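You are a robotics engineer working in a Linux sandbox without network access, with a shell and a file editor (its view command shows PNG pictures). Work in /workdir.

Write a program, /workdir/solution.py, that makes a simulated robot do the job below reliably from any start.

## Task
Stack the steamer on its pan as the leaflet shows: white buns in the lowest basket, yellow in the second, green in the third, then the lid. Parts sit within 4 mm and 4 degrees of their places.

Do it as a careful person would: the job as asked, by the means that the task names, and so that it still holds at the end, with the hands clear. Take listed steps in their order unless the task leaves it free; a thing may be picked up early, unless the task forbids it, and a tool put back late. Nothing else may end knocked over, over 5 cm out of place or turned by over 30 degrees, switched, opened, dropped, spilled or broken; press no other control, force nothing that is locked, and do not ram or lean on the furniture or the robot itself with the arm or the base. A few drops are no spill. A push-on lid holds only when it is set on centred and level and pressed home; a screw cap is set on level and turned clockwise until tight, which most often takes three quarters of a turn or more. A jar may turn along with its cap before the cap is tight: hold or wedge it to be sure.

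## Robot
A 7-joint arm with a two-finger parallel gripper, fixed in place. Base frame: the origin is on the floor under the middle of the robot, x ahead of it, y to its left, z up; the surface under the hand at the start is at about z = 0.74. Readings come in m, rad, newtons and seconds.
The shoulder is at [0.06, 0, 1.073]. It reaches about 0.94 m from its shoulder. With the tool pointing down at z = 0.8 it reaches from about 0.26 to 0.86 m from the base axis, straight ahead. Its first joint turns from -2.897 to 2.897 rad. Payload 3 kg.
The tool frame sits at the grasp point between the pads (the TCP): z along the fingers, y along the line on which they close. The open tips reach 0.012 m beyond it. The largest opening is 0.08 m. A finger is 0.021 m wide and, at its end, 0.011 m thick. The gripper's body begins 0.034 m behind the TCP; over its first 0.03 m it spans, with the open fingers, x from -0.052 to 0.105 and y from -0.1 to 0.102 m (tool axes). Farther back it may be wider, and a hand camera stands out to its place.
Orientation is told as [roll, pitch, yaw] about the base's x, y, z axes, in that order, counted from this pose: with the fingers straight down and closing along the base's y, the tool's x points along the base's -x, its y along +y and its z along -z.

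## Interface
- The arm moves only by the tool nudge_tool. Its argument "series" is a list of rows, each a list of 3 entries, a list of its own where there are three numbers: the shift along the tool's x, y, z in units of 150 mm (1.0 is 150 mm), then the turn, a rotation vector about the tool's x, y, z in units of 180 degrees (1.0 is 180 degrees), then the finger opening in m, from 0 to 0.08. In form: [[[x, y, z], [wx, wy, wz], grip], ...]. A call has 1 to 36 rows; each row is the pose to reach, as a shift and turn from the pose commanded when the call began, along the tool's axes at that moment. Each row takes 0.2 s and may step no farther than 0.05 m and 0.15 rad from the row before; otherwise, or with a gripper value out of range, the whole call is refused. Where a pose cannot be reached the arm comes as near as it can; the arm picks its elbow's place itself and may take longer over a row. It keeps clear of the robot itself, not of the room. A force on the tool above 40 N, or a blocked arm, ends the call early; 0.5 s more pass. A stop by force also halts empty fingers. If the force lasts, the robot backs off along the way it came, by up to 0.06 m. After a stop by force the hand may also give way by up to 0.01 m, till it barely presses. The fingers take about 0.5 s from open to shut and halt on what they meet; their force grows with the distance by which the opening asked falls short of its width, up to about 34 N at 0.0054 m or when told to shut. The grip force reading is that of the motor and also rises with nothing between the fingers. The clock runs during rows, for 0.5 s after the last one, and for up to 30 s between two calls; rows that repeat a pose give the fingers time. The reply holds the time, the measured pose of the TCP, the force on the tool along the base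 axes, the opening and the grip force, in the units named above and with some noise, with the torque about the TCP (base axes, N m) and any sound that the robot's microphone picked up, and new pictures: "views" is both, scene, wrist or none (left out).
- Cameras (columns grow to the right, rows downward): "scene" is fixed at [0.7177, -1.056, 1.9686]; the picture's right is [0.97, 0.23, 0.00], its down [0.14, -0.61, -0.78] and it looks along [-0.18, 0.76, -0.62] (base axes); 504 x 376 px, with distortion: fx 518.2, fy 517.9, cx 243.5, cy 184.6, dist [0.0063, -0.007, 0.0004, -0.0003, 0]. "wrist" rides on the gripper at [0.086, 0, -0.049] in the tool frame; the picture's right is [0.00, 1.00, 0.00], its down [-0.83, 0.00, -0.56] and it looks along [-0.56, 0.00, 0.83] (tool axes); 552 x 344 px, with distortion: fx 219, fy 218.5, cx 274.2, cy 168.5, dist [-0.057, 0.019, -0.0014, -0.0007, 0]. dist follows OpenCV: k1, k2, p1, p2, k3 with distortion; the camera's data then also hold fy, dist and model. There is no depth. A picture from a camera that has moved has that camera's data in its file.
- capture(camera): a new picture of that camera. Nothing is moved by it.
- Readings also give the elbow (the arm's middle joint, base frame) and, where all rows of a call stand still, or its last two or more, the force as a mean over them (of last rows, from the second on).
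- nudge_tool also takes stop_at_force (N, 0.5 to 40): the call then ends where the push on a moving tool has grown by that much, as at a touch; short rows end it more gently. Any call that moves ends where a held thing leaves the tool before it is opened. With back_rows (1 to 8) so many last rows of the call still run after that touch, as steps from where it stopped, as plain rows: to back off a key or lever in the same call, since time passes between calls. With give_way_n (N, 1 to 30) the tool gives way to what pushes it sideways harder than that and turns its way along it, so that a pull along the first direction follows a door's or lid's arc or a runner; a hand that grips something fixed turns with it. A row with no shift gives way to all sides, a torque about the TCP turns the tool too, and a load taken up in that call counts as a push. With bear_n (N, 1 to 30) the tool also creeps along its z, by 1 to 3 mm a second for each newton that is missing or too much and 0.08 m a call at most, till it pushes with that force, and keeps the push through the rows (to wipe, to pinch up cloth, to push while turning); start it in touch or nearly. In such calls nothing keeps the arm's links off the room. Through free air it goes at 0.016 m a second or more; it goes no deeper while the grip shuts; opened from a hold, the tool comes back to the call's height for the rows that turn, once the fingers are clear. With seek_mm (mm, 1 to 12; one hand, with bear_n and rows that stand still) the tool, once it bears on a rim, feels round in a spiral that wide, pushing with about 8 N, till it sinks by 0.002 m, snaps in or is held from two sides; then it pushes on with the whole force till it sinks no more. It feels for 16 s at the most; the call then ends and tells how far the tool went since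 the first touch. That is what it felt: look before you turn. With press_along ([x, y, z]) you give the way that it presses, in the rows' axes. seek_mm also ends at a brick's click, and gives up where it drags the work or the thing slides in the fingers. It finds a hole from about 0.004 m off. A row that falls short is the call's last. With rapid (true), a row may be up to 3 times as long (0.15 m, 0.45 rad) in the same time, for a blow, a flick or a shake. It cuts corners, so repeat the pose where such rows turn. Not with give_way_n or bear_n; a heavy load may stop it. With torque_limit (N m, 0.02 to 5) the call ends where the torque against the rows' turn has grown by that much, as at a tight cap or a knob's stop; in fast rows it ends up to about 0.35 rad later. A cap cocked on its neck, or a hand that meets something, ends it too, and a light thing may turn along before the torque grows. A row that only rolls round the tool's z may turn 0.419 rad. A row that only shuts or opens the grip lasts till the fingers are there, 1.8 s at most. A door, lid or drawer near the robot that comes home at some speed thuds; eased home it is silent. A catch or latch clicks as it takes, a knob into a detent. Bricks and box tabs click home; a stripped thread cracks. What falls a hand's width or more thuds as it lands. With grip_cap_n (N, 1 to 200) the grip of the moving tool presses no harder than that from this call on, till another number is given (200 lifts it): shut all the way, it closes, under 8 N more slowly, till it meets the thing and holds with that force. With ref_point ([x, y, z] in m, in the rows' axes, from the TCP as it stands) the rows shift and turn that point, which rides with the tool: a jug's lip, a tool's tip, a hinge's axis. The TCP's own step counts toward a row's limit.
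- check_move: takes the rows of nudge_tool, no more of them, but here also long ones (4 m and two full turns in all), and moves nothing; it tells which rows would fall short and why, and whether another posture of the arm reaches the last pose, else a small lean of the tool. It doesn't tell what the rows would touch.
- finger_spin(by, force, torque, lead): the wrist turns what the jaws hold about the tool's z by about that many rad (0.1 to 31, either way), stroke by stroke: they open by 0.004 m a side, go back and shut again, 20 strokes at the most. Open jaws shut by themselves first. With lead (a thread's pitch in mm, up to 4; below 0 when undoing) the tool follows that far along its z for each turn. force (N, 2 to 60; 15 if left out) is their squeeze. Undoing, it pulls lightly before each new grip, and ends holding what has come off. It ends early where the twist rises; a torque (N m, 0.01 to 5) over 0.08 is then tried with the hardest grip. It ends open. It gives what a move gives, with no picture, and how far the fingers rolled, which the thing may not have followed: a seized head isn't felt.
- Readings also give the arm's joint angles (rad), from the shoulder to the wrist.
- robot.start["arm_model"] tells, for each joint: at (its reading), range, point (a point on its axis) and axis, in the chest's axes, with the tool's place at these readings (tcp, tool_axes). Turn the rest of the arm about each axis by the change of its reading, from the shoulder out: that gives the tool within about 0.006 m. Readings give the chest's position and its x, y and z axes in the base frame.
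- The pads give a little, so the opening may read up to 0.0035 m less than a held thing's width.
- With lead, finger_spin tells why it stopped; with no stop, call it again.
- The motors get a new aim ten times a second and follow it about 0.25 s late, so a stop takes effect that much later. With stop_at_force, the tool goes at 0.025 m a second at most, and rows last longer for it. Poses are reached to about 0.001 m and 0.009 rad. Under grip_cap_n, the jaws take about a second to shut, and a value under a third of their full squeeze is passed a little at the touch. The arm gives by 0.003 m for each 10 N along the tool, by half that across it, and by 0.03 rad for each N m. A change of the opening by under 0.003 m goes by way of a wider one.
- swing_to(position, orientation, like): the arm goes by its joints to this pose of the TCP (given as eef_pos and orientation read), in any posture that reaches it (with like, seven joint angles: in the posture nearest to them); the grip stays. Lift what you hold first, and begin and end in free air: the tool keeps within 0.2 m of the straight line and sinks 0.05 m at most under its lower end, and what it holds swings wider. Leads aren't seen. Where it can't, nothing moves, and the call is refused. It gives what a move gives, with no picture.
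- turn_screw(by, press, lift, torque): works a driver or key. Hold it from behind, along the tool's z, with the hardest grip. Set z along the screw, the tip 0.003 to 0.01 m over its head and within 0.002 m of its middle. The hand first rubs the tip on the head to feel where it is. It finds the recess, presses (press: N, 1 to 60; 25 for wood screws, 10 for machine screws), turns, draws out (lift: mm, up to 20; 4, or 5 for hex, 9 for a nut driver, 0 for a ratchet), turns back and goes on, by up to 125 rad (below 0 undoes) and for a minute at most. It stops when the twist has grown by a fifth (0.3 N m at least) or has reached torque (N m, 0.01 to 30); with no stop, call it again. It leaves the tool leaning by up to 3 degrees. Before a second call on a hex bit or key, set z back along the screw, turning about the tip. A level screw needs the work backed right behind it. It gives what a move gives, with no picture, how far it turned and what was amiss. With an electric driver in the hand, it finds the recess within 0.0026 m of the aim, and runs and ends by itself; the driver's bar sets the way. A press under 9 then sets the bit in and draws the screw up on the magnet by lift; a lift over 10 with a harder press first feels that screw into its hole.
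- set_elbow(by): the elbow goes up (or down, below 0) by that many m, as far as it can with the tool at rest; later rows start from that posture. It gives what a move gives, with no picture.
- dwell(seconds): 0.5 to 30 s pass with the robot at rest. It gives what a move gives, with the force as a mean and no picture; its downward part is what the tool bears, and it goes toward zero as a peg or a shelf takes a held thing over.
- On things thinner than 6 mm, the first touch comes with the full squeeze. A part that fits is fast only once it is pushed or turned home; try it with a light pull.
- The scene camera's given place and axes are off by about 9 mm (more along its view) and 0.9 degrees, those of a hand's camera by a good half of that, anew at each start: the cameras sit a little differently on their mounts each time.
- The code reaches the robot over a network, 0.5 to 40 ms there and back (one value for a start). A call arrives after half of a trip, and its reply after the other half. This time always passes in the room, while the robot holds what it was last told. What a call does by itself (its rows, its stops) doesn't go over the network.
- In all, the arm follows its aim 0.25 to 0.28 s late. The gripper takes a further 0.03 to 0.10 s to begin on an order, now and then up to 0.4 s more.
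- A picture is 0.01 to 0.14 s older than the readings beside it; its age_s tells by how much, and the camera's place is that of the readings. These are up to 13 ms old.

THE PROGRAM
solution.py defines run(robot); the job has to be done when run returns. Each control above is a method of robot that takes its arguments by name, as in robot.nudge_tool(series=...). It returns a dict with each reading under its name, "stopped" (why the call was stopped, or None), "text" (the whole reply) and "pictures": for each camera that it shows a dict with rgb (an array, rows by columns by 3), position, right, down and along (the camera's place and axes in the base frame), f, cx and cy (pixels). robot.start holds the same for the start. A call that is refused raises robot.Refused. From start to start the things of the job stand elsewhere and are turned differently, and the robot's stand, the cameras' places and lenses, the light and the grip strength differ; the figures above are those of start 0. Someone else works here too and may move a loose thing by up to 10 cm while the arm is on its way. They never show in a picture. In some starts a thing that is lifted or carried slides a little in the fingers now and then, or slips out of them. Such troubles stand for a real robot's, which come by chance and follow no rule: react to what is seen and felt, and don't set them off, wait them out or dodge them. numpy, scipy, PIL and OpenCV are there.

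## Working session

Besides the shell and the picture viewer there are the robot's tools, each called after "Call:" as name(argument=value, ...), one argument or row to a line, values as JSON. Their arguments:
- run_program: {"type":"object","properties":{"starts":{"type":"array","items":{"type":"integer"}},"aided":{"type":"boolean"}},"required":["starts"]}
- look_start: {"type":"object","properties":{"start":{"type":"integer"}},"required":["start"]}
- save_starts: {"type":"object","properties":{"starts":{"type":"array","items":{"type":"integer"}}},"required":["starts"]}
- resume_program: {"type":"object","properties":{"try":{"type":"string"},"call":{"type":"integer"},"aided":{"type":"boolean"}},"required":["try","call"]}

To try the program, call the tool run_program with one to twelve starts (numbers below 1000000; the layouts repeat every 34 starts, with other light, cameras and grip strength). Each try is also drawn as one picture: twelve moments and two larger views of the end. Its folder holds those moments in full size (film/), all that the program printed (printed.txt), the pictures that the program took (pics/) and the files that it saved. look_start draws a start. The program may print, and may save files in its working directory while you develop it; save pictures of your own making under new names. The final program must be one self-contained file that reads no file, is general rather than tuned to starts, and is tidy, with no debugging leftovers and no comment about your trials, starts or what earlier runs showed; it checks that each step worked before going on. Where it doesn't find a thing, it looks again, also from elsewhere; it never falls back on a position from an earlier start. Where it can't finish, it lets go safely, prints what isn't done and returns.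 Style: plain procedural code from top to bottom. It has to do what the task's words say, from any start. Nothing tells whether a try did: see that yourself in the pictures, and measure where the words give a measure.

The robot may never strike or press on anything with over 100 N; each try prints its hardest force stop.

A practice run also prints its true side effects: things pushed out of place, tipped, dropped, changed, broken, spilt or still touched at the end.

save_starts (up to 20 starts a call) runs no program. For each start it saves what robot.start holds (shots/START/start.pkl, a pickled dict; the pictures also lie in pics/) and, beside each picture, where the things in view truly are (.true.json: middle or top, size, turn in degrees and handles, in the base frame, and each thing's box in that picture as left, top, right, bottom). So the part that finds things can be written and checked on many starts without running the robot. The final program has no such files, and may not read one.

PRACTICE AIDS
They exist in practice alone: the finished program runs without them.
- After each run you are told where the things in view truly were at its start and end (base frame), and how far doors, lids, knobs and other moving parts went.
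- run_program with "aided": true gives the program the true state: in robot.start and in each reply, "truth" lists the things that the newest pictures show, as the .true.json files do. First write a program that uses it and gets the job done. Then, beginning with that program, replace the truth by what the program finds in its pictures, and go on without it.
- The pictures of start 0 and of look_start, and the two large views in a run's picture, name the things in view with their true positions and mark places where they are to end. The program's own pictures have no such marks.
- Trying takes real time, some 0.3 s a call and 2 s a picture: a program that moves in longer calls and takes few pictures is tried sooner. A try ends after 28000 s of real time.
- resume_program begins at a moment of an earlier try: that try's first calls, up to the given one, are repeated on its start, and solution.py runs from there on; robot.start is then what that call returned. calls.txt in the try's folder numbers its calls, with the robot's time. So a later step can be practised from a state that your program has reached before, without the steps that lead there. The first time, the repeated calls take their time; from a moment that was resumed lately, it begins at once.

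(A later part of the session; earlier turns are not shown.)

```bash
cd /workdir && cat src/a_head.py src/dev.py src/b_see.py
```

```text
"""Stack the steamer on its pan as the leaflet shows.

Pan, basket, three white buns, basket, three yellow buns, basket, three green buns, lid.
Everything is found with the hand camera. Lengths are in m, angles in rad.
"""
import itertools

import cv2
import numpy as np
from scipy import ndimage
from scipy.optimize import least_squares
from scipy.spatial.transform import Rotation

# The parts. Heights count from a part's underside.
RIM_R = 0.0815                                  # collar of the pan and of a basket
PAN_H, PAN_SEAT = 0.070, 0.062
HANDLE_R, HANDLE_H = 0.1035, 0.047
BASKET_H, BASKET_SEAT, LINER_H = 0.052, 0.044, 0.0104
WALL_R = 0.0748                                 # where the fingers pinch a basket
LID_R, LID_H, KNOB_R, KNOB_H = 0.075, 0.022, 0.0125, 0.046
BUN_R, BUN_H, BUN_WAIST = 0.0245, 0.032, 0.011
BUN_RING = 0.0365                               # the buns' distance from a basket's middle
TRAY_HALF, TRAY_H, TRAY_FLOOR = 0.1125, 0.012, 0.004
LEAFLET_HALF, LEAFLET_H, LEAFLET_LEAN = 0.21, 0.265, np.radians(30)
COLOURS = ("white", "yellow", "green")
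LINER_HOLES = np.array([[0.0, 0.0, LINER_H]] + [
    [r * np.cos(2 * np.pi * i / n), r * np.sin(2 * np.pi * i / n), LINER_H]
    for r, n in ((0.0182, 6), (0.0351, 12), (0.052, 18)) for i in range(n)])
PROFILES = {                                    # (radius, height) of the round parts
    "bun": [(0.016, 0), (0.0201, 0.002), (0.0223, 0.005), (0.0237, 0.009), (0.0239, 0.013),
            (0.0231, 0.017), (0.0215, 0.021), (0.018, 0.025), (0.0138, 0.028), (0.003, BUN_H)],
    "lid": [(LID_R, 0), (LID_R, LID_H)],
    "basket": [(0.075, 0), (RIM_R, 0.034), (RIM_R, BASKET_H)],
}

# The robot.
TOOL_DOWN = np.diag([-1.0, 1.0, -1.0])
UP = np.array([0.0, 0.0, 1.0])
OPEN = 0.08
CAMERA_AT = np.array([0.086, 0.0, -0.049])
CAMERA_ALONG = np.array([-0.5607, 0.0, 0.828])
UPPER_ARM, FOREARM, FOREARM_KINK = 0.3266, 0.3928, 0.2116
WRIST_BACK, WRIST_ASIDE = 0.207, 0.088
SPAN_MIN, SPAN_MAX = 0.225, 0.7145               # from the shoulder to the wrist
ROLL_MIN, ROLL_MAX = -1.85, 3.4                 # the hand's heading against the arm's
HAND_BALLS = np.array(                          # (x, y, z, radius) in the tool's axes
    [(0, y, -0.057, 0.024) for y in (-0.08, -0.05, -0.017, 0.017, 0.05, 0.08)]
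    + [(0, y, z, 0.033) for y in (-0.072, -0.025, 0.025, 0.072) for z in (-0.088, -0.12)]
    + [(-0.034, 0, -0.068, 0.026), (0.088, 0, -0.054, 0.021), (0.055, 0, -0.075, 0.016)]
    + [(0, 0, z, 0.052) for z in (-0.15, -0.2, -0.25)])
FOREARM_BALLS = np.array(                       # (to the left, along the forearm, radius) from the wrist
    [(-0.012, 0, 0.062), (0.035, 0, 0.062), (0.075, 0, 0.068), (0.08, -0.06, 0.054),
     (0.075, -0.12, 0.056), (0.04, -0.18, 0.066), (0, -0.24, 0.072), (0, -0.3, 0.072)])

arm = {}                                        # the robot and its latest readings
world = {}                                      # what has been found so far


class Trouble(Exception):
    """A step went wrong; the program looks again and tries anew."""


# ---------------------------------------------------------------- geometry

def turn(vector):
    return Rotation.from_rotvec(vector).as_matrix()


def turn_z(angle):
    return turn([0.0, 0.0, angle])


def heading(angle):
    """Level unit vector(s) at an angle from the base's x."""
    return np.stack([np.cos(angle), np.sin(angle), np.zeros_like(angle)], -1)


def wrap(angle, period=2 * np.pi):
    return (angle + period / 2) % period - period / 2


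def unit(vectors):
    return vectors / np.linalg.norm(vectors, axis=-1, keepdims=True)


def apart(a, b):
    """Level distance."""
    return float(np.hypot(a[0] - b[0], a[1] - b[1]))


def azimuth_of(place):
    """Direction of a place as seen from the shoulder."""
    return float(np.arctan2(place[1] - arm["shoulder"][1], place[0] - arm["shoulder"][0]))


def yaw_of(axes):
    return float(np.arctan2(axes[1, 0], axes[0, 0]))


def tilt_of(axes):
    return float(np.arccos(np.clip(axes[2, 2], -1, 1)))


def circle(radius, height, count=72):
    return radius * heading(np.arange(count) * 2 * np.pi / count) + height * UP


def tool_axes(yaw, lean=0.0):
    """The tool pointing down; a lean above 0 raises the camera's side."""
    return turn_z(yaw) @ TOOL_DOWN @ turn([0.0, lean, 0.0])

import time, pickle
np.set_printoptions(precision=4, suppress=True, linewidth=200)
MAX_ATTEMPTS = 6
view_log = []
_file = open("log.txt", "a") if "OFFLINE" not in globals() else sys.stdout
def log(*a):
    print(f"[{arm.get('t', 0):.0f}]", *[round(float(x), 4) if isinstance(x, (float, np.floating)) else x for x in a], file=_file, flush=True)
def dump(name):
    pickle.dump(({k: v for k, v in arm.items() if k != "robot"}, world), open(f"{name}.pkl", "wb"))
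def log_world(groups):
    log("pan", world["pan"]["p"], *[(k, world[k] and (world[k]["p"][:2], round(np.degrees(yaw_of(world[k]["R"]))), round(world[k]["score"], 2))) for k in ("tray", "leaflet")])
    log("loose", *[f"{g['kind']}({g['p'][0]:.3f},{g['p'][1]:.3f}){g.get('score', 9):.2f}" for g in world["loose"]])
    log("others", *[f"{g['kind']}({g['p'][0]:.3f},{g['p'][1]:.3f}){g['score']:.2f}" for g in groups if g["score"] > 0.25 and not any(g is t for t in world["loose"])])

# ---------------------------------------------------------------- pictures

def make_view(picture, tcp, opening):
    """A hand camera picture as log brightness and colour ratios, with the fingers masked."""
    rgb = picture["rgb"].astype(np.float32)
    log = np.log(rgb + 6)
    left, _, right = np.linalg.svd(np.array([picture[k] for k in ("right", "down", "along")]).T)
    axes = left @ right
    tool = axes @ np.array([[0, 1, 0], [-CAMERA_ALONG[2], 0, CAMERA_ALONG[0]], CAMERA_ALONG])
    view = {
        "tool": tool,
        "given": (tcp + tool @ CAMERA_AT, axes),
        "lens": np.array([[picture["f"], 0, picture["cx"]], [0, picture["fy"], picture["cy"]], [0, 0, 1]]),
        "dist": np.array(picture["dist"], float),
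        "light": np.log(rgb.mean(axis=2) + 6),
        "red": log[..., 0] - log[..., 1],
        "yellow": log[..., 1] - log[..., 2],
        "glare": (rgb.max(axis=2) > 250).astype(np.float32),
    }
    free = np.zeros(rgb.shape[:2], np.uint8)
    free[2:-2, 2:-2] = 1
    for side in (-1, 1):
        corners = [(x, side * (opening / 2 + y), z) for x in (-0.014, 0.014)
                   for y, z in ((-0.003, 0.015), (0.014, 0.015), (-0.003, -0.05), (0.034, -0.05))]
        pixels = project(view, tcp + np.array(corners) @ tool.T)
        cv2.fillConvexPoly(free, cv2.convexHull(np.round(pixels).astype(np.int32)), 0)
    view["free"] = free.astype(np.float32)
    return view


def camera(view, mount=None):
    """Place and axes of the camera, corrected by the measured error of its mount."""
    mount = world["mount"] if mount is None else mount
    place, axes = view["given"]
    return place + axes @ mount[:3], axes @ turn(mount[3:])


def project(view, points, mount=None):
    place, axes = camera(view, mount)
    local = (points - place) @ axes
    depth = np.maximum(local[..., 2], 1e-3)
    x, y = np.clip(local[..., 0] / depth, -4, 4), np.clip(local[..., 1] / depth, -4, 4)
    k1, k2, p1, p2, k3 = view["dist"]
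    r2 = x * x + y * y
    scale = 1 + np.minimum(r2, 3) * (k1 + np.minimum(r2, 3) * (k2 + np.minimum(r2, 3) * k3))
    bent = np.stack([x * scale + 2 * p1 * x * y + p2 * (r2 + 2 * x * x),
                     y * scale + p1 * (r2 + 2 * y * y) + 2 * p2 * x * y], -1)
    return bent * np.diag(view["lens"])[:2] + view["lens"][:2, 2]


def sample(image, pixels):
    flat = pixels.reshape(-1, 2)
    values = ndimage.map_coordinates(image, [flat[:, 1], flat[:, 0]], order=1)
    return values.reshape(pixels.shape[:-1])


def plane_grid(middle, half, step, axes=np.eye(3)):
    """Points of a square patch of a plane; rows run along its y, columns along its x."""
    ticks = np.arange(-round(half / step), round(half / step) + 1) * step
    return middle + ticks[None, :, None] * axes[:, 0] + ticks[:, None, None] * axes[:, 1]


def flatten(view, grid, *channels):
    """The picture's channels as they would lie on the grid's plane."""
    pixels = project(view, grid).astype(np.float32)
    return [cv2.remap(view[name], pixels, None, cv2.INTER_LINEAR, borderMode=cv2.BORDER_REPLICATE)
            for name in channels]


def blur(image, sigma):
    return cv2.GaussianBlur(image, (0, 0), sigma)


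def ring_mean(image, inner, outer, step, weight=None):
    """Mean over a ring round each cell, optionally weighted by a function of the angle."""
    ticks = np.arange(-int(outer / step) - 1, int(outer / step) + 2) * step
    x, y = np.meshgrid(ticks, ticks)
    ring = ((np.hypot(x, y) >= inner) & (np.hypot(x, y) <= outer)).astype(np.float32)
    kernel = ring / ring.sum() * (weight(np.arctan2(y, x)) if weight else 1)
    return cv2.filter2D(image, -1, kernel.astype(np.float32))


def peaks(score, least, size):
    cells = np.argwhere((score == ndimage.maximum_filter(score, size)) & (score > least))
    return sorted(map(tuple, cells), key=lambda cell: -score[cell])


def tan_share(red, yellow):
    """How much a colour is that of bamboo, from 0 to 1."""
    return np.clip((yellow - 0.16) / 0.14, 0, 1) * np.clip((1.05 - yellow) / 0.15, 0, 1) * (red > -0.03)


def bun_colour(view, pixels):
    """The kind of bun that has the colour seen at these pixels, if any."""
    plain = sample(view["glare"], pixels) < 0.1
    pixels = pixels[plain] if plain.mean() > 0.15 else pixels
    red, yellow = (np.median(sample(view[name], pixels)) for name in ("red", "yellow"))
    if yellow < 0.3:
        return "white" if abs(red) < 0.17 else None
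    if red < 0.02:
        return "green" if yellow > 0.38 else None
    return "yellow" if yellow > 0.75 and red < 0.45 else None


# ---------------------------------------------------------------- finding things from above

def spot_things(view, level):
    """Rough places of the pan, baskets, lid and buns that stand at this level: (kind, place, score)."""
    step = 0.0025
    eye = camera(view)[0]
    half = min(0.6, 1.25 * (eye[2] - level))
    found = []

    def layer(height):
        grid = plane_grid(np.array([eye[0], eye[1], level + height]), half, step)
        return (grid, *flatten(view, grid, "light", "red", "yellow", "free"))

    def note(kind, point, score):
        if apart(point, eye) < half and apart(point, (0, 0)) > 0.25:
            found.append((kind, np.array([point[0], point[1], level]), float(score)))

    grid, light, red, yellow, free = layer(BASKET_H)
    tan = tan_share(red, yellow) * free
    score = ring_mean(tan, 0.071, 0.080, step) - 0.7 * ring_mean(tan + 0.5 - 0.5 * free, 0.085, 0.092, step)
    hollow = 1 - ring_mean(tan, 0, 0.066, step)
    for cell in peaks(score * (hollow > 0.25), 0.45, 31):
        note("basket", grid[cell], score[cell])

    grid, light, red, yellow, free = layer(LID_H)
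    tan = tan_share(red, yellow) * free
    filled = ring_mean(tan, 0, 0.072, step)
    score = filled - ring_mean(tan + 0.5 - 0.5 * free, 0.079, 0.088, step)
    for cell in peaks(score * (filled > 0.85), 0.45, 31):
        note("lid", grid[cell], score[cell])

    grid, light, red, yellow, free = layer(PAN_H)
    gy, gx = np.gradient(blur(light, 0.7))
    power = gx * gx + gy * gy + 0.03 ** 2
    grey = free * (blur(yellow, 1) < 0.25)
    score = (ring_mean(grey * (gx * gx - gy * gy) / power, 0.072, 0.083, step, lambda a: np.cos(2 * a))
             + ring_mean(grey * 2 * gx * gy / power, 0.072, 0.083, step, lambda a: np.sin(2 * a)))
    for cell in peaks(score * (ring_mean(grey, 0.06, 0.08, step) > 0.8), 0.3, 31):
        note("pan", grid[cell], score[cell])

    grid, light, red, yellow, free = layer(BUN_H / 2)
    whole = ring_mean(free, 0, BUN_R, step) > 0.95
    for channel, scale, kinds in ((yellow, 0.5, COLOURS[1:]), (light, 0.4, COLOURS[:1])):
        soft = blur(channel, 1)
        around = np.sort([np.roll(soft, (round(-y / step), round(-x / step)), (0, 1))
                          for x, y, _ in circle(0.034, 0, 12)], axis=0)
        inside = ring_mean(channel, 0, 0.019, step)
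        rise = np.minimum(inside - around[-3], 2 * (inside - around[-2]) + 0.1) / scale
        for cell in peaks(np.where(whole & (rise > 0.3), ring_mean(channel, 0, BUN_R, step), -9), -8, 13):
            colour = bun_colour(view, project(view, grid[cell] + circle(0.011, 0, 16)))
            if colour in kinds:
                note(colour, grid[cell], min(rise[cell], 1))
    return found


def mosaic(views, height, step):
    """Brightness on a level plane round the pan, blended from all views; NaN where unseen."""
    grid = plane_grid(world["pan"]["p"] + height * UP, 0.7, step)
    total, weights = 0, 0
    for view in views:
        view["inside"] = cv2.distanceTransform(view["free"].astype(np.uint8), cv2.DIST_L2, 3)
        light, inside = flatten(view, grid, "light", "inside")
        steepness = -unit(grid - camera(view)[0])[..., 2]
        weight = np.minimum(inside, 40) * steepness ** 8
        total, weights = total + weight * (light - np.median(view["light"])), weights + weight
    return grid, np.where(weights > 0.05, total / np.maximum(weights, 1e-6), np.nan).astype(np.float32)


def match_outline(views, edges, yaws, step):
    """Best (score, place, yaw) of a shape given by edges: (height, brighter point, darker point)."""
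    margin = int(0.3 / step)
    layers = {height: mosaic(views, height, step) for height in {edge[0] for edge in edges}}
    grid = layers[edges[0][0]][0]
    padded = {height: np.pad(light, margin, constant_values=np.nan) for height, (_, light) in layers.items()}

    def shifted(height, point, yaw):
        column, row = margin + np.round(turn_z(yaw)[:2, :2] @ point / step).astype(int)
        return padded[height][row:row + len(grid), column:column + len(grid)]

    best = (-1, None, None)
    for yaw in yaws:
        score = np.zeros(grid.shape[:2], np.float32)
        for height, bright, dark in edges:
            contrast = shifted(height, bright, yaw) - shifted(height, dark, yaw)
            score += cv2.patchNaNs(np.clip(contrast, -0.3, 0.3), 0.05)
        score = blur(score, 0.8) / (0.3 * len(edges))
        cell = np.unravel_index(score.argmax(), score.shape)
        if score[cell] > best[0]:
            best = (float(score[cell]), np.array([*grid[cell][:2], world["table"]]), float(yaw))
    return best


def find_tray(views):
    """The tray, by its dark square rim."""
    edges = [(TRAY_H, turn_z(side)[:2, :2] @ [TRAY_HALF + 0.005, along], turn_z(side)[:2, :2] @ [TRAY_HALF - 0.003, along])
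             for side in np.arange(4) * np.pi / 2 for along in np.linspace(-0.095, 0.095, 7)]
    score, place, yaw = match_outline(views, edges, np.radians(np.arange(0, 90, 2)), 0.0025)
    return {"p": place, "R": turn_z(yaw), "score": score} if score > 0.6 else None


def find_leaflet(views):
    """The middle of the leaflet's lower edge; the leaflet leans back along its x."""
    edges = [(0, np.array([0.008, along]), np.array([-0.008, along])) for along in np.linspace(-0.195, 0.195, 10)]
    for height, side in itertools.product((0, 0.025, 0.05, 0.075, 0.1), (-1, 1)):
        back = max(height * np.tan(LEAFLET_LEAN), 0.01)
        edges.append((height, np.array([back, side * (LEAFLET_HALF - 0.006)]),
                      np.array([back, side * (LEAFLET_HALF + 0.012)])))
    yaws = azimuth_of(world["pan"]["p"]) + np.radians(np.arange(-60, 61, 2))
    score, place, yaw = match_outline(views, edges, yaws, 0.005)
    return {"p": place, "R": turn_z(yaw), "score": score} if score > 0.6 else None
```

```bash
cd /workdir && cat src/c_measure.py
```

```text
# ---------------------------------------------------------------- measuring from close by

def moved_by(place, axes, change):
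    """A pose after a shift and a turn (six numbers, base axes)."""
    return place + change[:3], turn(change[3:]) @ axes


def find_holes(view, place, axes):
    """Pixels of the dark holes in a liner that lies about at this basket pose."""
    step = 0.0005
    grid = plane_grid(place + LINER_H * axes[:, 2], 0.085, step, axes)
    light, yellow, free = flatten(view, grid, "light", "yellow", "free")
    paper = blur(light - 0.5 * yellow, 2.8)
    dark = blur(paper, 6.5) - paper
    holes = []
    for row, column in peaks(dark * ndimage.minimum_filter(free, 17), 0.03, 13):
        around = np.array([column, row]) + circle(0.006 / step, 0, 16)[:, :2]
        if around.min() < 0 or around.max() > len(grid) - 1:
            continue
        ring = sample(paper, around)
        if ring.min() - paper[row, column] < max(0.06, 0.8 * np.ptp(ring)) or sample(yellow, around).mean() > 0.4:
            continue
        point = grid[row, column].copy()
        for axis, (a, b, c) in enumerate((dark[row, column - 1:column + 2], dark[row - 1:row + 2, column])):
            point += axes[:, axis] * step * (a - c) / (2 * (a - 2 * b + c))
        holes.append(point)
    return project(view, np.array(holes).reshape(-1, 3))


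def on_liner(view, pixels, place, axes):
    """Where the pixels' rays meet the liner, in the basket's own x and y."""
    eye, camera_axes = camera(view)
    flat = cv2.undistortPointsIter(pixels.reshape(-1, 1, 2), view["lens"], view["dist"], None, None, (3, 20, 1e-8))
    rays = np.c_[flat.reshape(-1, 2), np.ones(len(pixels))] @ camera_axes.T @ axes
    start = (eye - place) @ axes
    return (start + rays * (LINER_H - start[2]) / rays[:, 2:])[:, :2]


def pair_holes(view, pixels, place, axes, within):
    """The liner's holes that were seen, and their pixels."""
    gaps = np.linalg.norm(on_liner(view, pixels, place, axes)[:, None] - LINER_HOLES[:, :2], axis=2)
    close = gaps.min(axis=1) < within
    return LINER_HOLES[gaps.argmin(axis=1)[close]], pixels[close]


def fit_liner(view, pixels, place, axes):
    """Refine a basket's pose on the holes seen: (holes that fit, place, axes)."""
    for within in (0.005, 0.003, 0.0015):
        holes, seen = pair_holes(view, pixels, place, axes, within)
        if len(holes) < 7:
            return 0, place, axes

        def errors(change):
            p, R = moved_by(place, axes, change)
            return np.r_[(project(view, p + holes @ R.T) - seen).ravel(), change[3:]]

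        change = least_squares(errors, np.zeros(6), loss="soft_l1", f_scale=0.5, x_scale=0.01, max_nfev=25).x
        place, axes = moved_by(place, axes, change)
    return len(pair_holes(view, pixels, place, axes, 0.0006)[0]), place, axes


def measure_basket(view, guesses, least=14):
    """A basket's full pose from its liner, starting from the nearest of some guessed poses."""
    shifts = np.array(list(itertools.product(np.arange(-4, 5) * 0.003, repeat=2)))
    best = (0, None, None)
    for place, axes in guesses:
        pixels = find_holes(view, place, axes)
        if len(pixels) < least:
            continue
        points = on_liner(view, pixels, place, axes)[None] - shifts[:, None]
        tries = []
        for yaw in np.radians(np.arange(-30, 30, 5)):
            gaps = np.linalg.norm(points[:, :, None] - (LINER_HOLES @ turn_z(yaw).T)[:, :2], axis=3).min(axis=2)
            score = np.exp(-0.5 * (gaps / 0.0025) ** 2).sum(axis=1)
            tries += [(score[i], yaw, i) for i in np.argsort(-score)[:2]]
        for _, yaw, i in sorted(tries, reverse=True)[:4]:
            fit = fit_liner(view, pixels, place + axes[:, :2] @ shifts[i], axes @ turn_z(yaw))
            best = max(best, fit, key=lambda result: result[0])
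        if best[0] >= max(least, 0.8 * len(pixels)):
            break
    if best[0] < least:
        return None
    count, place, axes = fit_liner(view, find_holes(view, *best[1:]), *best[1:])
    return (place, axes) if count >= least else None


def read_stitches(view, place, axes):
    """The liner repeats every 60 degrees; pick the turn that puts the stitches on the axes."""
    eye = camera(view)[0]
    darkness = np.zeros(3)
    for sixth, quarter in itertools.product(range(3), range(4)):
        angle = sixth * np.pi / 3 + quarter * np.pi / 2
        across = np.radians(np.arange(-10, 10.1, 0.5))
        collar = RIM_R * heading(angle + across)[:, None] + np.linspace(0.038, 0.048, 5)[:, None] * UP
        points = place + collar @ axes.T
        pixels = project(view, points)
        if unit(eye - points[20, 2]) @ axes @ heading(angle) > 0.2 and sample(view["free"], pixels).min() > 0.5:
            light = sample(view["light"], pixels).mean(axis=1)
            darkness[sixth] = max(darkness[sixth], min(light[:8].mean(), light[-8:].mean()) - light[14:27].mean())
    return axes @ turn_z(darkness.argmax() * np.pi / 3) if darkness.max() > 0.04 else None


def surface(kind):
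    return np.concatenate([circle(radius, height) for radius, height in PROFILES[kind]])


def edge_profiles(view, shape, place, axes, weights, offsets):
    """Along a shape's outline: its points, their normals in the picture, and the edge strength across."""
    normals = circle(1, 0, 72)[:, :2]
    pixels = project(view, place + shape @ axes.T)
    outmost = (pixels @ normals.T).argmax(axis=0)
    across = pixels[outmost][:, None] + offsets[:, None] * normals[:, None]
    beside = np.array([-1.5, 0, 1.5])[:, None, None, None] * (normals[:, None, ::-1] * [1, -1])
    strength = 0
    for channel, weight, signed in weights:
        values = sample(view[channel], across + beside).mean(axis=0)
        drop = -weight * ndimage.gaussian_filter1d(values, 3, axis=1, order=1, mode="nearest") * 4
        strength = strength + (drop if signed else np.abs(drop))
    free = sample(view["free"], across) > 0.99
    usable = free[:, len(offsets) // 2]
    strength = strength * ndimage.minimum_filter1d(free, 9, axis=1)
    return shape[outmost][usable], normals[usable], strength[usable], pixels[outmost][usable]


def fit_outline(views, shapes, place, axes, weights, freedoms, reach):
    """Fit outlines to the edges in the views: (place, axes, share of the outline that fits).

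    The freedoms are rows of six numbers; the first two are searched as far as reach.
    """
    freedoms = np.array(freedoms, float)
    ticks = np.arange(-reach, reach + 1e-9, 0.001)
    tries = np.array(list(itertools.product(ticks, ticks)))
    score = np.zeros(len(tries))
    for view, shape in itertools.product(views, shapes):
        scale = view["lens"][0, 0] / np.linalg.norm(place - camera(view)[0])
        half = int(8 * (reach * scale + 2))
        offsets = np.arange(-half, half + 1) / 4
        points, normals, strength, pixels = edge_profiles(view, shape, place, axes, weights, offsets)
        rates = [((project(view, place + 0.001 * way[:3] + points @ axes.T) - pixels) * normals).sum(axis=1) / 0.001
                 for way in freedoms[:2]]
        columns = np.clip(np.round(4 * tries @ np.array(rates)).astype(int) + half, 0, 2 * half)
        score += np.tanh(strength / 0.12)[np.arange(len(points)), columns].sum(axis=1)
    place = place + tries[score.argmax()] @ freedoms[:2, :3]

    share = 0.0
    for half in (12, 8, 6):
        offsets = np.arange(-half - 12, half + 13) / 4
        edges, rays = [], 0
        for view, shape in itertools.product(views, shapes):
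            points, normals, strength, pixels = edge_profiles(view, shape, place, axes, weights, offsets)
            strength = strength[:, 12:-12]
            top = strength.argmax(axis=1)
            clear = (top > 0) & (top < 2 * half) & (strength.max(axis=1) > 0.012)
            aim = (pixels * normals).sum(axis=1) + (top - half) / 4
            edges.append((view, points[clear], normals[clear], aim[clear]))
            rays += len(points)
        if sum(len(edge[1]) for edge in edges) < 12:
            return place, axes, 0.0

        def errors(amounts):
            p, R = moved_by(place, axes, amounts @ freedoms)
            misses = [(project(v, p + points @ R.T) * normals).sum(axis=1) - aim for v, points, normals, aim in edges]
            return np.concatenate(misses + [amounts @ freedoms * [100, 100, 100, 5, 5, 5]])

        fit = least_squares(errors, np.zeros(len(freedoms)), loss="cauchy", f_scale=0.5, x_scale=0.01, max_nfev=25)
        place, axes = moved_by(place, axes, fit.x @ freedoms)
        share = np.sum(np.abs(fit.fun[:-6]) < 1.0) / rays
    return place, axes, share


def bun_edges(colour, on_paper):
    if colour != "white":
        return [("yellow", 1.0, True)]
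    return [("light", 2.0, False), ("yellow", 2.0, False)] if on_paper else [("light", 1.0, True)]


def measure_bun(views, colour, place, freedoms, reach, on_paper=False, axes=np.eye(3)):
    """The place of a bun's underside, or None if no such bun is near."""
    place, _, share = fit_outline(views, [surface("bun")], place, axes, bun_edges(colour, on_paper), freedoms, reach)
    middle = project(views[-1], place + circle(0.011, BUN_H / 2, 16) @ axes.T)
    view_log.append(round(float(share), 2))
    return place if share > 0.5 and bun_colour(views[-1], middle) == colour else None


def measure_pan(view, place, reach):
    """The pan's place from its rim, or None."""
    rims = [circle(RIM_R, PAN_H, 144), circle(0.0775, PAN_H, 144)]
    place, _, share = fit_outline([view], rims, place, np.eye(3), [("light", 1.0, False)], np.eye(6)[:2], reach)
    log("pan", place, share)
    return place if share > 0.4 else None


def read_handles(view, place):
    """The pan's axes, with x along its handles and away from the robot."""
    bar = np.array([[HANDLE_R, y, HANDLE_H] for y in np.linspace(-0.016, 0.016, 7)])
    legs = np.array([[x, side * 0.025, HANDLE_H] for x in (0.092, 0.094, 0.096) for side in (-1, 1)])
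    points = np.r_[bar, legs]
    across = np.r_[np.tile([0.007, 0, 0], (len(bar), 1)), np.tile([0, 0.007, 0], (len(legs), 1))]
    yaws = np.radians(np.arange(0, 360, 0.5))
    turns = Rotation.from_rotvec(yaws[:, None] * UP).as_matrix().transpose(0, 2, 1)
    light = [sample(view["light"], project(view, place + (points + k * across) @ turns)) for k in (-1, 0, 1)]
    darkness = np.clip(np.minimum(light[0], light[2]) - light[1], -0.3, 1).mean(axis=1)
    darkness = ndimage.gaussian_filter1d(darkness[:360] + darkness[360:], 2, mode="wrap")
    yaw = yaws[darkness.argmax()]
    log("handles", np.degrees(yaw), darkness.max())
    return turn_z(yaw if heading(yaw) @ place > 0 else yaw + np.pi) if darkness.max() > 0.15 else None


def measure_lid(view, place, axes, freedoms, reach):
    """The lid's pose from its outline, turned as its weave runs, or None."""
    place, axes, share = fit_outline([view], [surface("lid")], place, axes, [("yellow", 1.0, True)], freedoms, reach)
    log("lid", place, np.degrees(tilt_of(axes)), share)
    return (place, read_weave(view, place, axes)) if share > 0.55 else None


def read_weave(view, place, axes):
    """The lid's axes, turned by up to 45 degrees so that they run along its weave."""
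    step = 0.0005
    grid = plane_grid(place + LID_H * axes[:, 2], 0.065, step, axes)
    light, free = flatten(view, grid, "light", "free")
    local = (grid - place) @ axes
    radius = np.hypot(local[..., 0], local[..., 1])
    woven = (radius > 0.028) & (radius < 0.062) & (ndimage.minimum_filter(free, 9) > 0.5)
    detail = np.clip(blur(light, 1) - blur(light, 5), -0.08, 0.08)[woven]

    def stripes(angle):
        bins = np.round(local[woven] @ heading(angle) / (2 * step)).astype(int) + 80
        return np.sum(np.bincount(bins, detail) ** 2 / (np.bincount(bins) + 20))

    yaws = np.radians(np.arange(-44.75, 45, 0.5))
    return axes @ turn_z(max(yaws, key=lambda yaw: stripes(yaw) + stripes(yaw + np.pi / 2)))
```

```bash
cd /workdir && cat src/d_move.py src/e_survey.py
```

```text
# ---------------------------------------------------------------- the arm and what it could touch

def posture(places, axes):
    """The arm with its elbow up, for arrays of tool poses."""
    fingers = axes[..., 2]
    flange = places - WRIST_BACK * fingers
    guide = unit((flange - arm["shoulder"]) * [1, 1, 0])
    for _ in range(5):
        aside = unit((guide * fingers).sum(-1, keepdims=True) * fingers - guide)
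        wrist = flange + WRIST_ASIDE * aside
        line = wrist - arm["shoulder"]
        span = np.linalg.norm(line, axis=-1)
        outward = unit(line * [1, 1, 0])
        at_wrist = np.arccos(np.clip((span ** 2 + FOREARM ** 2 - UPPER_ARM ** 2) / (2 * span * FOREARM), -1, 1))
        slope = (np.arcsin(line[:, 2] / span) - at_wrist - FOREARM_KINK)[:, None]
        guide = unit(outward * np.maximum(np.cos(slope), 0.25) + UP * np.sin(slope))
    roll = np.arctan2((np.cross(axes[..., 0], aside) * fingers).sum(-1), (axes[..., 0] * aside).sum(-1))
    roll = wrap(roll - np.pi / 4) + np.pi / 4
    reaches = (span > SPAN_MIN) & (span < SPAN_MAX)
    bent = ((guide * fingers).sum(-1) < 0.98) & ((aside * outward).sum(-1) < -0.3)
    return {"reaches": reaches, "fits": reaches & bent & (roll > ROLL_MIN) & (roll < ROLL_MAX),
            "span": span, "roll": roll, "wrist": wrist, "left": np.cross(aside, fingers),
            "forearm": outward * np.cos(slope) + UP * np.sin(slope),
            "elbow": wrist - FOREARM * (outward * np.cos(slope + FOREARM_KINK) + UP * np.sin(slope + FOREARM_KINK))}


def finger_points(openings):
    """Points on the tips and outer faces of the fingers at each opening, in the tool's axes."""
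    profile = [(0, 0.012), (0.006, 0.012), (0.012, 0.012)]
    profile += [(min(0.0159 - 0.375 * z, 0.0245), z) for z in (0.003, -0.005, -0.01, -0.014, -0.018, -0.022, -0.028)]
    return np.array([(x, side * (opening / 2 + y), z) for opening in openings for side in (-1, 1)
                     for x in (-0.0105, 0, 0.0105) for y, z in profile])


def load_balls():
    """Balls in the tool's axes that cover what the hand holds."""
    held = arm["held"]
    if held is None:
        return np.zeros((0, 4))
    if held["kind"] in COLOURS:
        points, radius = circle(0.012, 0.0125, 6), 0.0125
    else:
        points, radius = np.r_[circle(0.07, 0.01, 16), circle(0.04, 0.01, 8), circle(0.072, 0.03, 16)], 0.01
    return np.c_[held["p"] + points @ held["R"].T, np.full(len(points), radius)]


def rings_of(thing):
    """A thing as upright rings: (x, y, inner radius, outer radius, top)."""
    x, y, z = thing["p"]
    if thing["kind"] in COLOURS:
        return [(x, y, -1, BUN_R, z + 0.022), (x, y, -1, 0.018, z + BUN_H)]
    if thing["kind"] == "lid":
        return [(x, y, -1, LID_R, z + LID_H), (x, y, -1, KNOB_R, z + KNOB_H)]
    if thing["kind"] == "basket":
        return [(x, y, -1, 0.075, z + LINER_H), (x, y, 0.068, RIM_R, z + BASKET_SEAT),
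                (x, y, 0.0765, RIM_R, z + BASKET_H)]
    if "R" not in thing:
        return [(x, y, -1, HANDLE_R + 0.006, z + PAN_H)]
    handles = [thing["p"] + side * 0.085 * thing["R"][:, 0] for side in (-1, 1)]
    return [(x, y, -1, RIM_R, z + PAN_H)] + [(h[0], h[1], -1, 0.033, z + HANDLE_H + 0.005) for h in handles]


def obstacles(skip=None, levels=0):
    """Rings for all things but one; levels raises the stack to that many baskets."""
    things = [thing for thing in world["loose"] + world["stack"] + world["laid"] if thing is not skip]
    rings = [ring for thing in things for ring in rings_of(thing)]
    if world["pan"]:
        rings += rings_of(world["pan"])
        if levels > len(world["stack"]):
            x, y, z = world["pan"]["p"]
            rings.append((x, y, -1, RIM_R, z + PAN_H + levels * BASKET_SEAT))
    return np.array(rings).reshape(-1, 5)


def outside(a, b):
    """Distance from a corner, given the distances from its two faces."""
    return np.where((a > 0) & (b > 0), np.hypot(a, b), np.maximum(a, b))


def gap_to(points, rings, within=0.12):
    """Distance of points from the rings, the tray's rim and the leaflet; far rings are left out."""
    flat = points.reshape(-1, 3)
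    low, high = flat.min(axis=0), flat.max(axis=0)
    off = np.linalg.norm(rings[:, :2] - np.clip(rings[:, :2], low[:2], high[:2]), axis=1)
    rings = rings[(off < rings[:, 3] + within) & (low[2] < rings[:, 4] + within)]
    radius = np.hypot(points[..., 0, None] - rings[:, 0], points[..., 1, None] - rings[:, 1])
    gap = outside(np.maximum(rings[:, 2] - radius, radius - rings[:, 3]), points[..., 2, None] - rings[:, 4])
    gap = gap.min(axis=-1, initial=within)
    if world["tray"]:
        local = (points - world["tray"]["p"]) @ world["tray"]["R"]
        from_rim = np.abs(np.abs(local[..., :2]).max(-1) - TRAY_HALF + 0.004) - 0.006
        gap = np.minimum(gap, outside(from_rim, local[..., 2] - TRAY_H))
    if world["leaflet"]:
        x, y, z = np.moveaxis((points - world["leaflet"]["p"]) @ world["leaflet"]["R"], -1, 0)
        in_front = outside(z * np.sin(LEAFLET_LEAN) - x * np.cos(LEAFLET_LEAN), z - LEAFLET_H)
        gap = np.minimum(gap, outside(in_front, np.abs(y) - LEAFLET_HALF) - 0.004)
    return gap


def clearance(places, axes, openings, rings, loaded=False):
    """The least gap round the fingers, hand and forearm at each pose; -1 where it is out of reach."""
    limbs = posture(places, axes)
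    balls = np.r_[HAND_BALLS, load_balls()] if loaded else HAND_BALLS
    hand = places[:, None] + balls[:, :3] @ axes.transpose(0, 2, 1)
    fingers = places[:, None] + finger_points(openings) @ axes.transpose(0, 2, 1)
    forearm = (limbs["wrist"][:, None] + FOREARM_BALLS[:, :1] * limbs["left"][:, None]
               + FOREARM_BALLS[:, 1:2] * limbs["forearm"][:, None])
    gaps = np.c_[gap_to(fingers, rings, within=0.03),
                 gap_to(hand, rings, within=0.085) - balls[:, 3],
                 hand[:, :len(HAND_BALLS), 2] - HAND_BALLS[:, 3] - world["table"] - TRAY_FLOOR,
                 gap_to(forearm, rings) - FOREARM_BALLS[:, 2]]
    return np.where(limbs["reaches"], gaps.min(axis=1), -1)


def pull_in_reach(place, axes, margin=0.015):
    """The place, shifted towards or away from the shoulder until the arm reaches it with ease."""
    outward = unit((place - arm["shoulder"]) * [1, 1, 0])
    for _ in range(3):
        span = posture(place[None], axes[None])["span"][0]
        place = place + outward * (np.clip(span, SPAN_MIN + margin, SPAN_MAX - margin) - span)
    return place


# ---------------------------------------------------------------- moving

def take_reading(reply):
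    arm["t"] = reply["t"]  # dev
    arm["p"] = np.array(reply["eef_pos"], float)
    arm["R"] = Rotation.from_euler("xyz", reply["orientation"]).as_matrix() @ TOOL_DOWN
    arm["width"], arm["elbow"] = reply["grip_width"], np.array(reply["elbow"], float)
    return reply


def photo():
    view = make_view(arm["robot"].capture(camera="wrist")["pictures"]["wrist"], arm["p"], arm["width"])
    arm["R"] = view["tool"]
    return view


def follow(places, axes, **options):
    """Take the tool through closely spaced poses. Returns why it stopped early, or None."""
    done = 0
    while done < len(places):
        rows = []
        for place, pose in zip(places[done:done + 36], axes[done:done + 36]):
            spin = Rotation.from_matrix(arm["R"].T @ pose).as_rotvec()
            if np.linalg.norm(spin) > 2.8:
                break
            rows.append([((place - arm["p"]) @ arm["R"] / 0.15).tolist(), (spin / np.pi).tolist(), arm["grip"]])
        done += len(rows)
        try:
            reply = take_reading(arm["robot"].nudge_tool(series=rows, **options))
        except arm["robot"].Refused as refusal:
            raise Trouble(f"a move was refused: {refusal}")
        if reply["stopped"]:
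            log("stopped", reply["stopped"][11:50], len(rows), arm["p"], reply["contact_force"], options)
        check_hold()
        if reply["stopped"]:
            return reply["stopped"]
    return None


def check_hold():
    held = arm["held"]
    if held and arm["width"] < 0.5 * held["width"]:
        arm["held"] = None
        raise Trouble(f"the {name_of(held['kind'])} slipped out")


def name_of(kind):
    return f"{kind} bun" if kind in COLOURS else kind


def glide(place, axes, step=0.025, force=None):
    """Move in a straight line; with force, stop at a touch. Returns why it stopped, or None."""
    spin = Rotation.from_matrix(axes @ arm["R"].T).as_rotvec()
    count = int(max(np.linalg.norm(place - arm["p"]) / step, np.linalg.norm(spin) / 0.1)) + 1
    shares = np.r_[np.arange(1, count + 1) / count, 1][:, None]
    return follow(arm["p"] + shares * (place - arm["p"]), Rotation.from_rotvec(shares * spin).as_matrix() @ arm["R"],
                  **({"stop_at_force": force} if force else {}))


def creep(place, axes, step, force):
    """A guarded move; a second, slow try tells a touch from a jolt. True if something is in the way."""
    return bool(glide(place, axes, step, force) and glide(place, axes, 0.001, force))


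def settle(place, axes):
    """Correct the last millimetre."""
    for _ in range(3):
        twist = Rotation.from_matrix(axes @ arm["R"].T).magnitude()
        if (np.linalg.norm(place - arm["p"]) < 0.0007 and twist < 0.009) or glide(place, axes, 0.005, force=4):
            return


def set_grip(opening, cap=None):
    arm["grip"] = float(opening)
    rows = [[[0, 0, 0], [0, 0, 0], arm["grip"]]] * 3
    take_reading(arm["robot"].nudge_tool(series=rows, **({"grip_cap_n": cap} if cap else {})))


def to_polar(place, axes):
    """A pose as azimuth and radius about the shoulder, height, roll, and the rest of its turn."""
    azimuth = azimuth_of(place)
    yaw = np.arctan2(axes[1, 1], axes[0, 1]) - np.pi / 2
    rest = Rotation.from_matrix(tool_axes(yaw).T @ axes).as_rotvec()
    return np.r_[azimuth, apart(place, arm["shoulder"]), place[2], wrap(yaw - azimuth - np.pi / 4) + np.pi / 4, rest]


def from_polar(polar):
    places = arm["shoulder"] * [1, 1, 0] + polar[:, 1:2] * heading(polar[:, 0]) + polar[:, 2:3] * UP
    yaws = Rotation.from_rotvec((polar[:, :1] + polar[:, 3:4]) * UP).as_matrix()
    return places, yaws @ TOOL_DOWN @ Rotation.from_rotvec(polar[:, 4:]).as_matrix()


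def smooth_path(corners, step):
    """Closely spaced poses through polar corners, starting and ending gently."""
    path = [corners[0]]
    for a, b in zip(corners, corners[1:]):
        change = np.abs(b - a)
        length = np.linalg.norm([change[0] * max(a[1], b[1]), change[1], change[2]])
        twist = np.hypot(abs(b[0] + b[3] - a[0] - a[3]), np.linalg.norm(change[4:]))
        count = int(np.ceil(max(length / step, twist / 0.125) - 1e-6))
        path += [a + (b - a) * (i + 1) / count for i in range(count)]
    path = np.array([path[0]] + path + [path[-1]] * 3)
    return from_polar((path[:-2] + 2 * path[1:-1] + path[2:]) / 4)


def plan_path(place, axes):
    """The lowest clear way to a pose: up, round the shoulder and down again."""
    start, goal = to_polar(arm["p"], arm["R"]), to_polar(place, axes)
    rings, best = obstacles(), (-np.inf, None)
    low, high = sorted((start[2], goal[2]))
    plans = [(None, None)] + [(height, radii) for height in np.arange(high, max(high + 0.01, world["table"] + 0.46), 0.04)
                              for radii in ((0, 1), (0.42, 0.68), (0.5, 0.55))]
    for height, radii in plans:
        corners = [start, goal]
        if height is not None:
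            raised = [np.r_[end[:2], height, end[3:]] for end in corners]
            pulled = [np.r_[end[0], np.clip(end[1], *radii), end[2:]] for end in raised]
            for end in raised:
                end[1] = apart(pull_in_reach(*(part[0] for part in from_polar(end[None])), margin=0.002), arm["shoulder"])
            corners = [start, raised[0], *(pulled if radii[0] else []), raised[1], goal]
        path = smooth_path(corners, 0.03 if arm["held"] else 0.04)
        gaps = clearance(*path, [arm["width"]], rings, loaded=True)
        needed = np.full(len(gaps), 0.025)
        for end in (0, -1):
            away = np.linalg.norm(path[0] - path[0][end], axis=1)
            needed = np.minimum(needed, gaps[end] - 0.002 + 0.15 * away + (gaps[end] < -0.5) * 20 * away)
        spare = (gaps - needed).min()
        best = max(best, (spare, path), key=lambda option: option[0])
        if spare >= 0:
            break
    if best[0] < 0: log("path", height, radii, best[0])
    return best[1] if best[0] > -0.015 else None


def travel(place, axes):
    """Go to a pose in free air and arrive with the elbow up."""
    path = plan_path(place, axes)
    if path is None:
        raise Trouble("there is no clear way")
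    if follow(*path) or np.linalg.norm(place - arm["p"]) > 0.02:
        raise Trouble("the arm was held up")
    off = np.linalg.norm(arm["elbow"] - posture(arm["p"][None], arm["R"][None])["elbow"][0])
    if off > 0.05:
        take_reading(arm["robot"].set_elbow(by=0.3))
        log("elbow", off, np.linalg.norm(arm["elbow"] - posture(arm["p"][None], arm["R"][None])["elbow"][0]))
        check_hold()


def roll_needed(places, axes):
    """How far the wrist has to roll from where it is."""
    return np.abs(posture(places, axes)["roll"] - posture(arm["p"][None], arm["R"][None])["roll"])


def look_at(point, distance, leans, roll=None, clear=0.0):
    """Picture of a point from the easiest free direction. The view is 25 degrees off the tool's axis."""
    axes = np.array([tool_axes(yaw, lean) for lean in leans for yaw in np.radians(np.arange(0, 360, 10))])
    sight = axes @ unit(CAMERA_ALONG + [0.19, 0, 0])
    eyes = point - distance * sight
    places = eyes - axes @ CAMERA_AT
    rings, limbs = obstacles(), posture(places, axes)
    cost = np.repeat(np.arange(len(leans)), 36) * 1.5 + 15 * np.maximum(0.33 - limbs["span"], 0)
    cost += roll_needed(places, axes) if roll is None else np.abs(limbs["roll"] - roll)
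    cost += np.where(limbs["fits"] & (clearance(places, axes, [OPEN], rings, loaded=True) > 0.02), 0, np.inf)
    if world["stack"] and apart(point, world["pan"]["p"]) > RIM_R:
        line = point - sight[:, None] * np.linspace(0.03, distance, 8)[:, None]
        top = world["stack"][-1]["p"]
        cost += 10 * (gap_to(line, np.array([[*top[:2], -1, RIM_R + clear, top[2] + BASKET_H]])).min(axis=1) < 0)
    if not np.isfinite(cost.min()):
        raise Trouble("there is no place to look from")
    travel(places[cost.argmin()], axes[cost.argmin()])
    return photo()


# ---------------------------------------------------------------- the survey

def view_from(azimuth, radius):
    """A picture from high above, with the stack masked."""
    axes = tool_axes(azimuth, 0.33)
    place = arm["shoulder"] * [1, 1, 0] + radius * heading(azimuth) + (world["table"] + 0.43) * UP
    travel(pull_in_reach(place, axes), axes)
    view = photo()
    if world["stack"]:
        outline = np.r_[world["pan"]["p"] + circle(RIM_R, 0), world["stack"][-1]["p"] + circle(RIM_R + 0.003, BASKET_H)]
        cv2.fillConvexPoly(view["free"], cv2.convexHull(np.round(project(view, outline)).astype(np.int32)), 0)
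    return view


def sweep(offset):
    """Pictures of the whole work place, which lies round the pan."""
    if world["pan"] is None:
        first = azimuth_of(arm["p"])
        for azimuth in np.clip(first + offset + np.radians([0, -40, 40, -80, 80, -120, 120]), -2.2, 2.2):
            pans = [place for kind, place, score in spot_things(view_from(azimuth, 0.49), world["table"])
                    if kind == "pan" and score > 0.58]
            if pans:
                world["pan"] = {"kind": "pan", "p": pans[0]}
                break
        else:
            raise Trouble("the pan is not in sight")
    middle = azimuth_of(world["pan"]["p"]) + offset
    return [view_from(middle + np.radians(angle), radius) for angle, radius in
            ((-36, 0.49), (0, 0.49), (36, 0.49), (45, 0.66), (15, 0.66), (-15, 0.66), (-45, 0.66))]


def gather(views, within):
    """Sightings that agree from view to view, the surest first."""
    sightings = [(score, kind, place, unit(camera(view)[0] - place)[2] ** 8)
                 for view in views for kind, place, score in spot_things(view, world["table"])]
    groups = []
    for score, kind, place, weight in sorted(sightings, key=lambda sighting: -sighting[0] * sighting[3]):
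        reach = within if kind in COLOURS else 2 * within
        group = next((g for g in groups if g["kind"] == kind and apart(g["p"], place) < reach), None)
        if group is None:
            groups.append({"kind": kind, "p": place, "R": np.eye(3), "weight": weight, "scores": [score]})
        else:
            group["weight"] += weight
            group["p"] = group["p"] + (place - group["p"]) * weight / group["weight"]
            group["scores"].append(score)
    for group in groups:
        doubts = sum(kind == group["kind"] and apart(place, group["p"]) < 0.02 for kind, place in world["missed"])
        group["score"] = sum(sorted(group["scores"])[-3:]) / 3 * 0.6 ** doubts
    return sorted(groups, key=lambda group: -group["score"])


def support_at(place):
    """Height of what a bun at this place would rest on."""
    for thing in world["loose"] + world["stack"][-1:]:
        if thing["kind"] in ("basket", "lid") and apart(thing["p"], place) < 0.065:
            return thing["p"][2] + (LINER_H if thing["kind"] == "basket" else LID_H)
    tray = world["tray"]
    on_tray = tray and np.abs((place - tray["p"]) @ tray["R"]).max() < TRAY_HALF
    return world["table"] + (TRAY_FLOOR if on_tray else 0)


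def still_needed(kind):
    if kind in COLOURS:
        return 3 - sum(bun["kind"] == kind for bun in world["laid"])
    return 3 - len(world["stack"]) if kind == "basket" else 1


def list_things(views, within=0.014):
    """Fill in the pan, tray, leaflet and the parts that are not yet stacked."""
    groups = gather(views, within)
    if not world["stack"]:
        pans = [group for group in groups if group["kind"] == "pan" and group["score"] > 0.3]
        world["pan"] = {"kind": "pan", "p": pans[0]["p"]} if pans else None
        if not pans:
            raise Trouble("the pan is not in sight")
    world["tray"] = find_tray(views) or world["tray"]
    world["leaflet"] = find_leaflet(views) or world["leaflet"]
    world["loose"] = [thing for thing in world["loose"] if in_stack(thing)]
    for kind in ("basket", "lid") + COLOURS[::-1]:
        fitting = [group for group in groups if group["kind"] == kind and is_plausible(group)]
        world["loose"] += fitting[:max(still_needed(kind) - sum(thing["kind"] == kind for thing in world["loose"]), 0)]
    for thing in world["loose"]:
        if thing["kind"] in COLOURS:
            thing["p"][2] = support_at(thing["p"])
    log_world(groups)


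def is_plausible(thing):
    """Whether a sighting lies within reach and isn't a patch of something else."""
    place, leaflet = thing["p"], world["leaflet"]
    if apart(place, arm["shoulder"]) > 0.98 or apart(place, world["pan"]["p"]) < RIM_R + 0.015 or thing["score"] < 0.15:
        return False
    if leaflet:
        behind, along, _ = (place - leaflet["p"]) @ leaflet["R"]
        if behind > -0.005 and abs(along) < LEAFLET_HALF + 0.3 * behind:
            return False
    if thing["kind"] in COLOURS and thing["score"] > 0.8:
        return True
    return all(apart(place, other["p"]) > (0.035 if other["kind"] in COLOURS else RIM_R) for other in world["loose"])


def guesses_round(place, axes=np.eye(3)):
    """Poses to start a search from, the likeliest first."""
    return [(place + shift, axes) for shift in np.r_[np.zeros((1, 3)), circle(0.022, 0, 6)]]


def calibrate():
    """Measure how the camera sits on the hand, and the table's height, from views of one liner."""
    baskets = loose("basket")
    basket = min(baskets, key=lambda thing: abs(apart(thing["p"], arm["shoulder"]) - 0.52))
    place, axes, looks = basket["p"], basket["R"], []
    for roll, lean, distance in ((0, 0.4, 0.24), (-1.3, 0.65, 0.17), (0, -0.1, 0.17), (1.3, 0.1, 0.2), (2.6, 0.4, 0.16)):
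        view = look_at(place + LINER_H * UP, distance, (lean, 0.3, 0.0), roll)
        pose = measure_basket(view, guesses_round(place, axes))
        if pose:
            looks.append((view, *pair_holes(view, find_holes(view, *pose), *pose, 0.001)))
            place, axes = np.r_[pose[0][:2], world["table"]], turn_z(yaw_of(pose[1]))

    def errors(x):
        misses = [project(view, x[6:9] + holes @ turn_z(x[9]).T, x[:6]) - seen for view, holes, seen in looks]
        return np.r_[np.concatenate(misses).ravel(), 30 * x[:6]]

    if len(looks) < 4:
        world["missed"].append(("basket", basket["p"]))
        raise Trouble("the basket is not where it was")
    fit = least_squares(errors, np.r_[np.zeros(6), place, yaw_of(axes)], loss="soft_l1", f_scale=0.3, x_scale=0.01)
    log("calibration", len(looks), fit.x, fit.fun.std())
    if fit.fun.std() > 0.45:
        raise Trouble("the views of the basket disagree")
    world["mount"], world["table"] = fit.x[:6], float(fit.x[8])


def loose(kind):
    things = [thing for thing in world["loose"] if thing["kind"] == kind]
    if not things:
        raise Trouble(f"no {name_of(kind)} is in sight")
    return things


def survey(offset):
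    if world["stack"]:
        inspect_buns()
    views = sweep(offset)
    if not world["mount"].any():
        list_things(views, within=0.022)
        calibrate()
    list_things(views)
```

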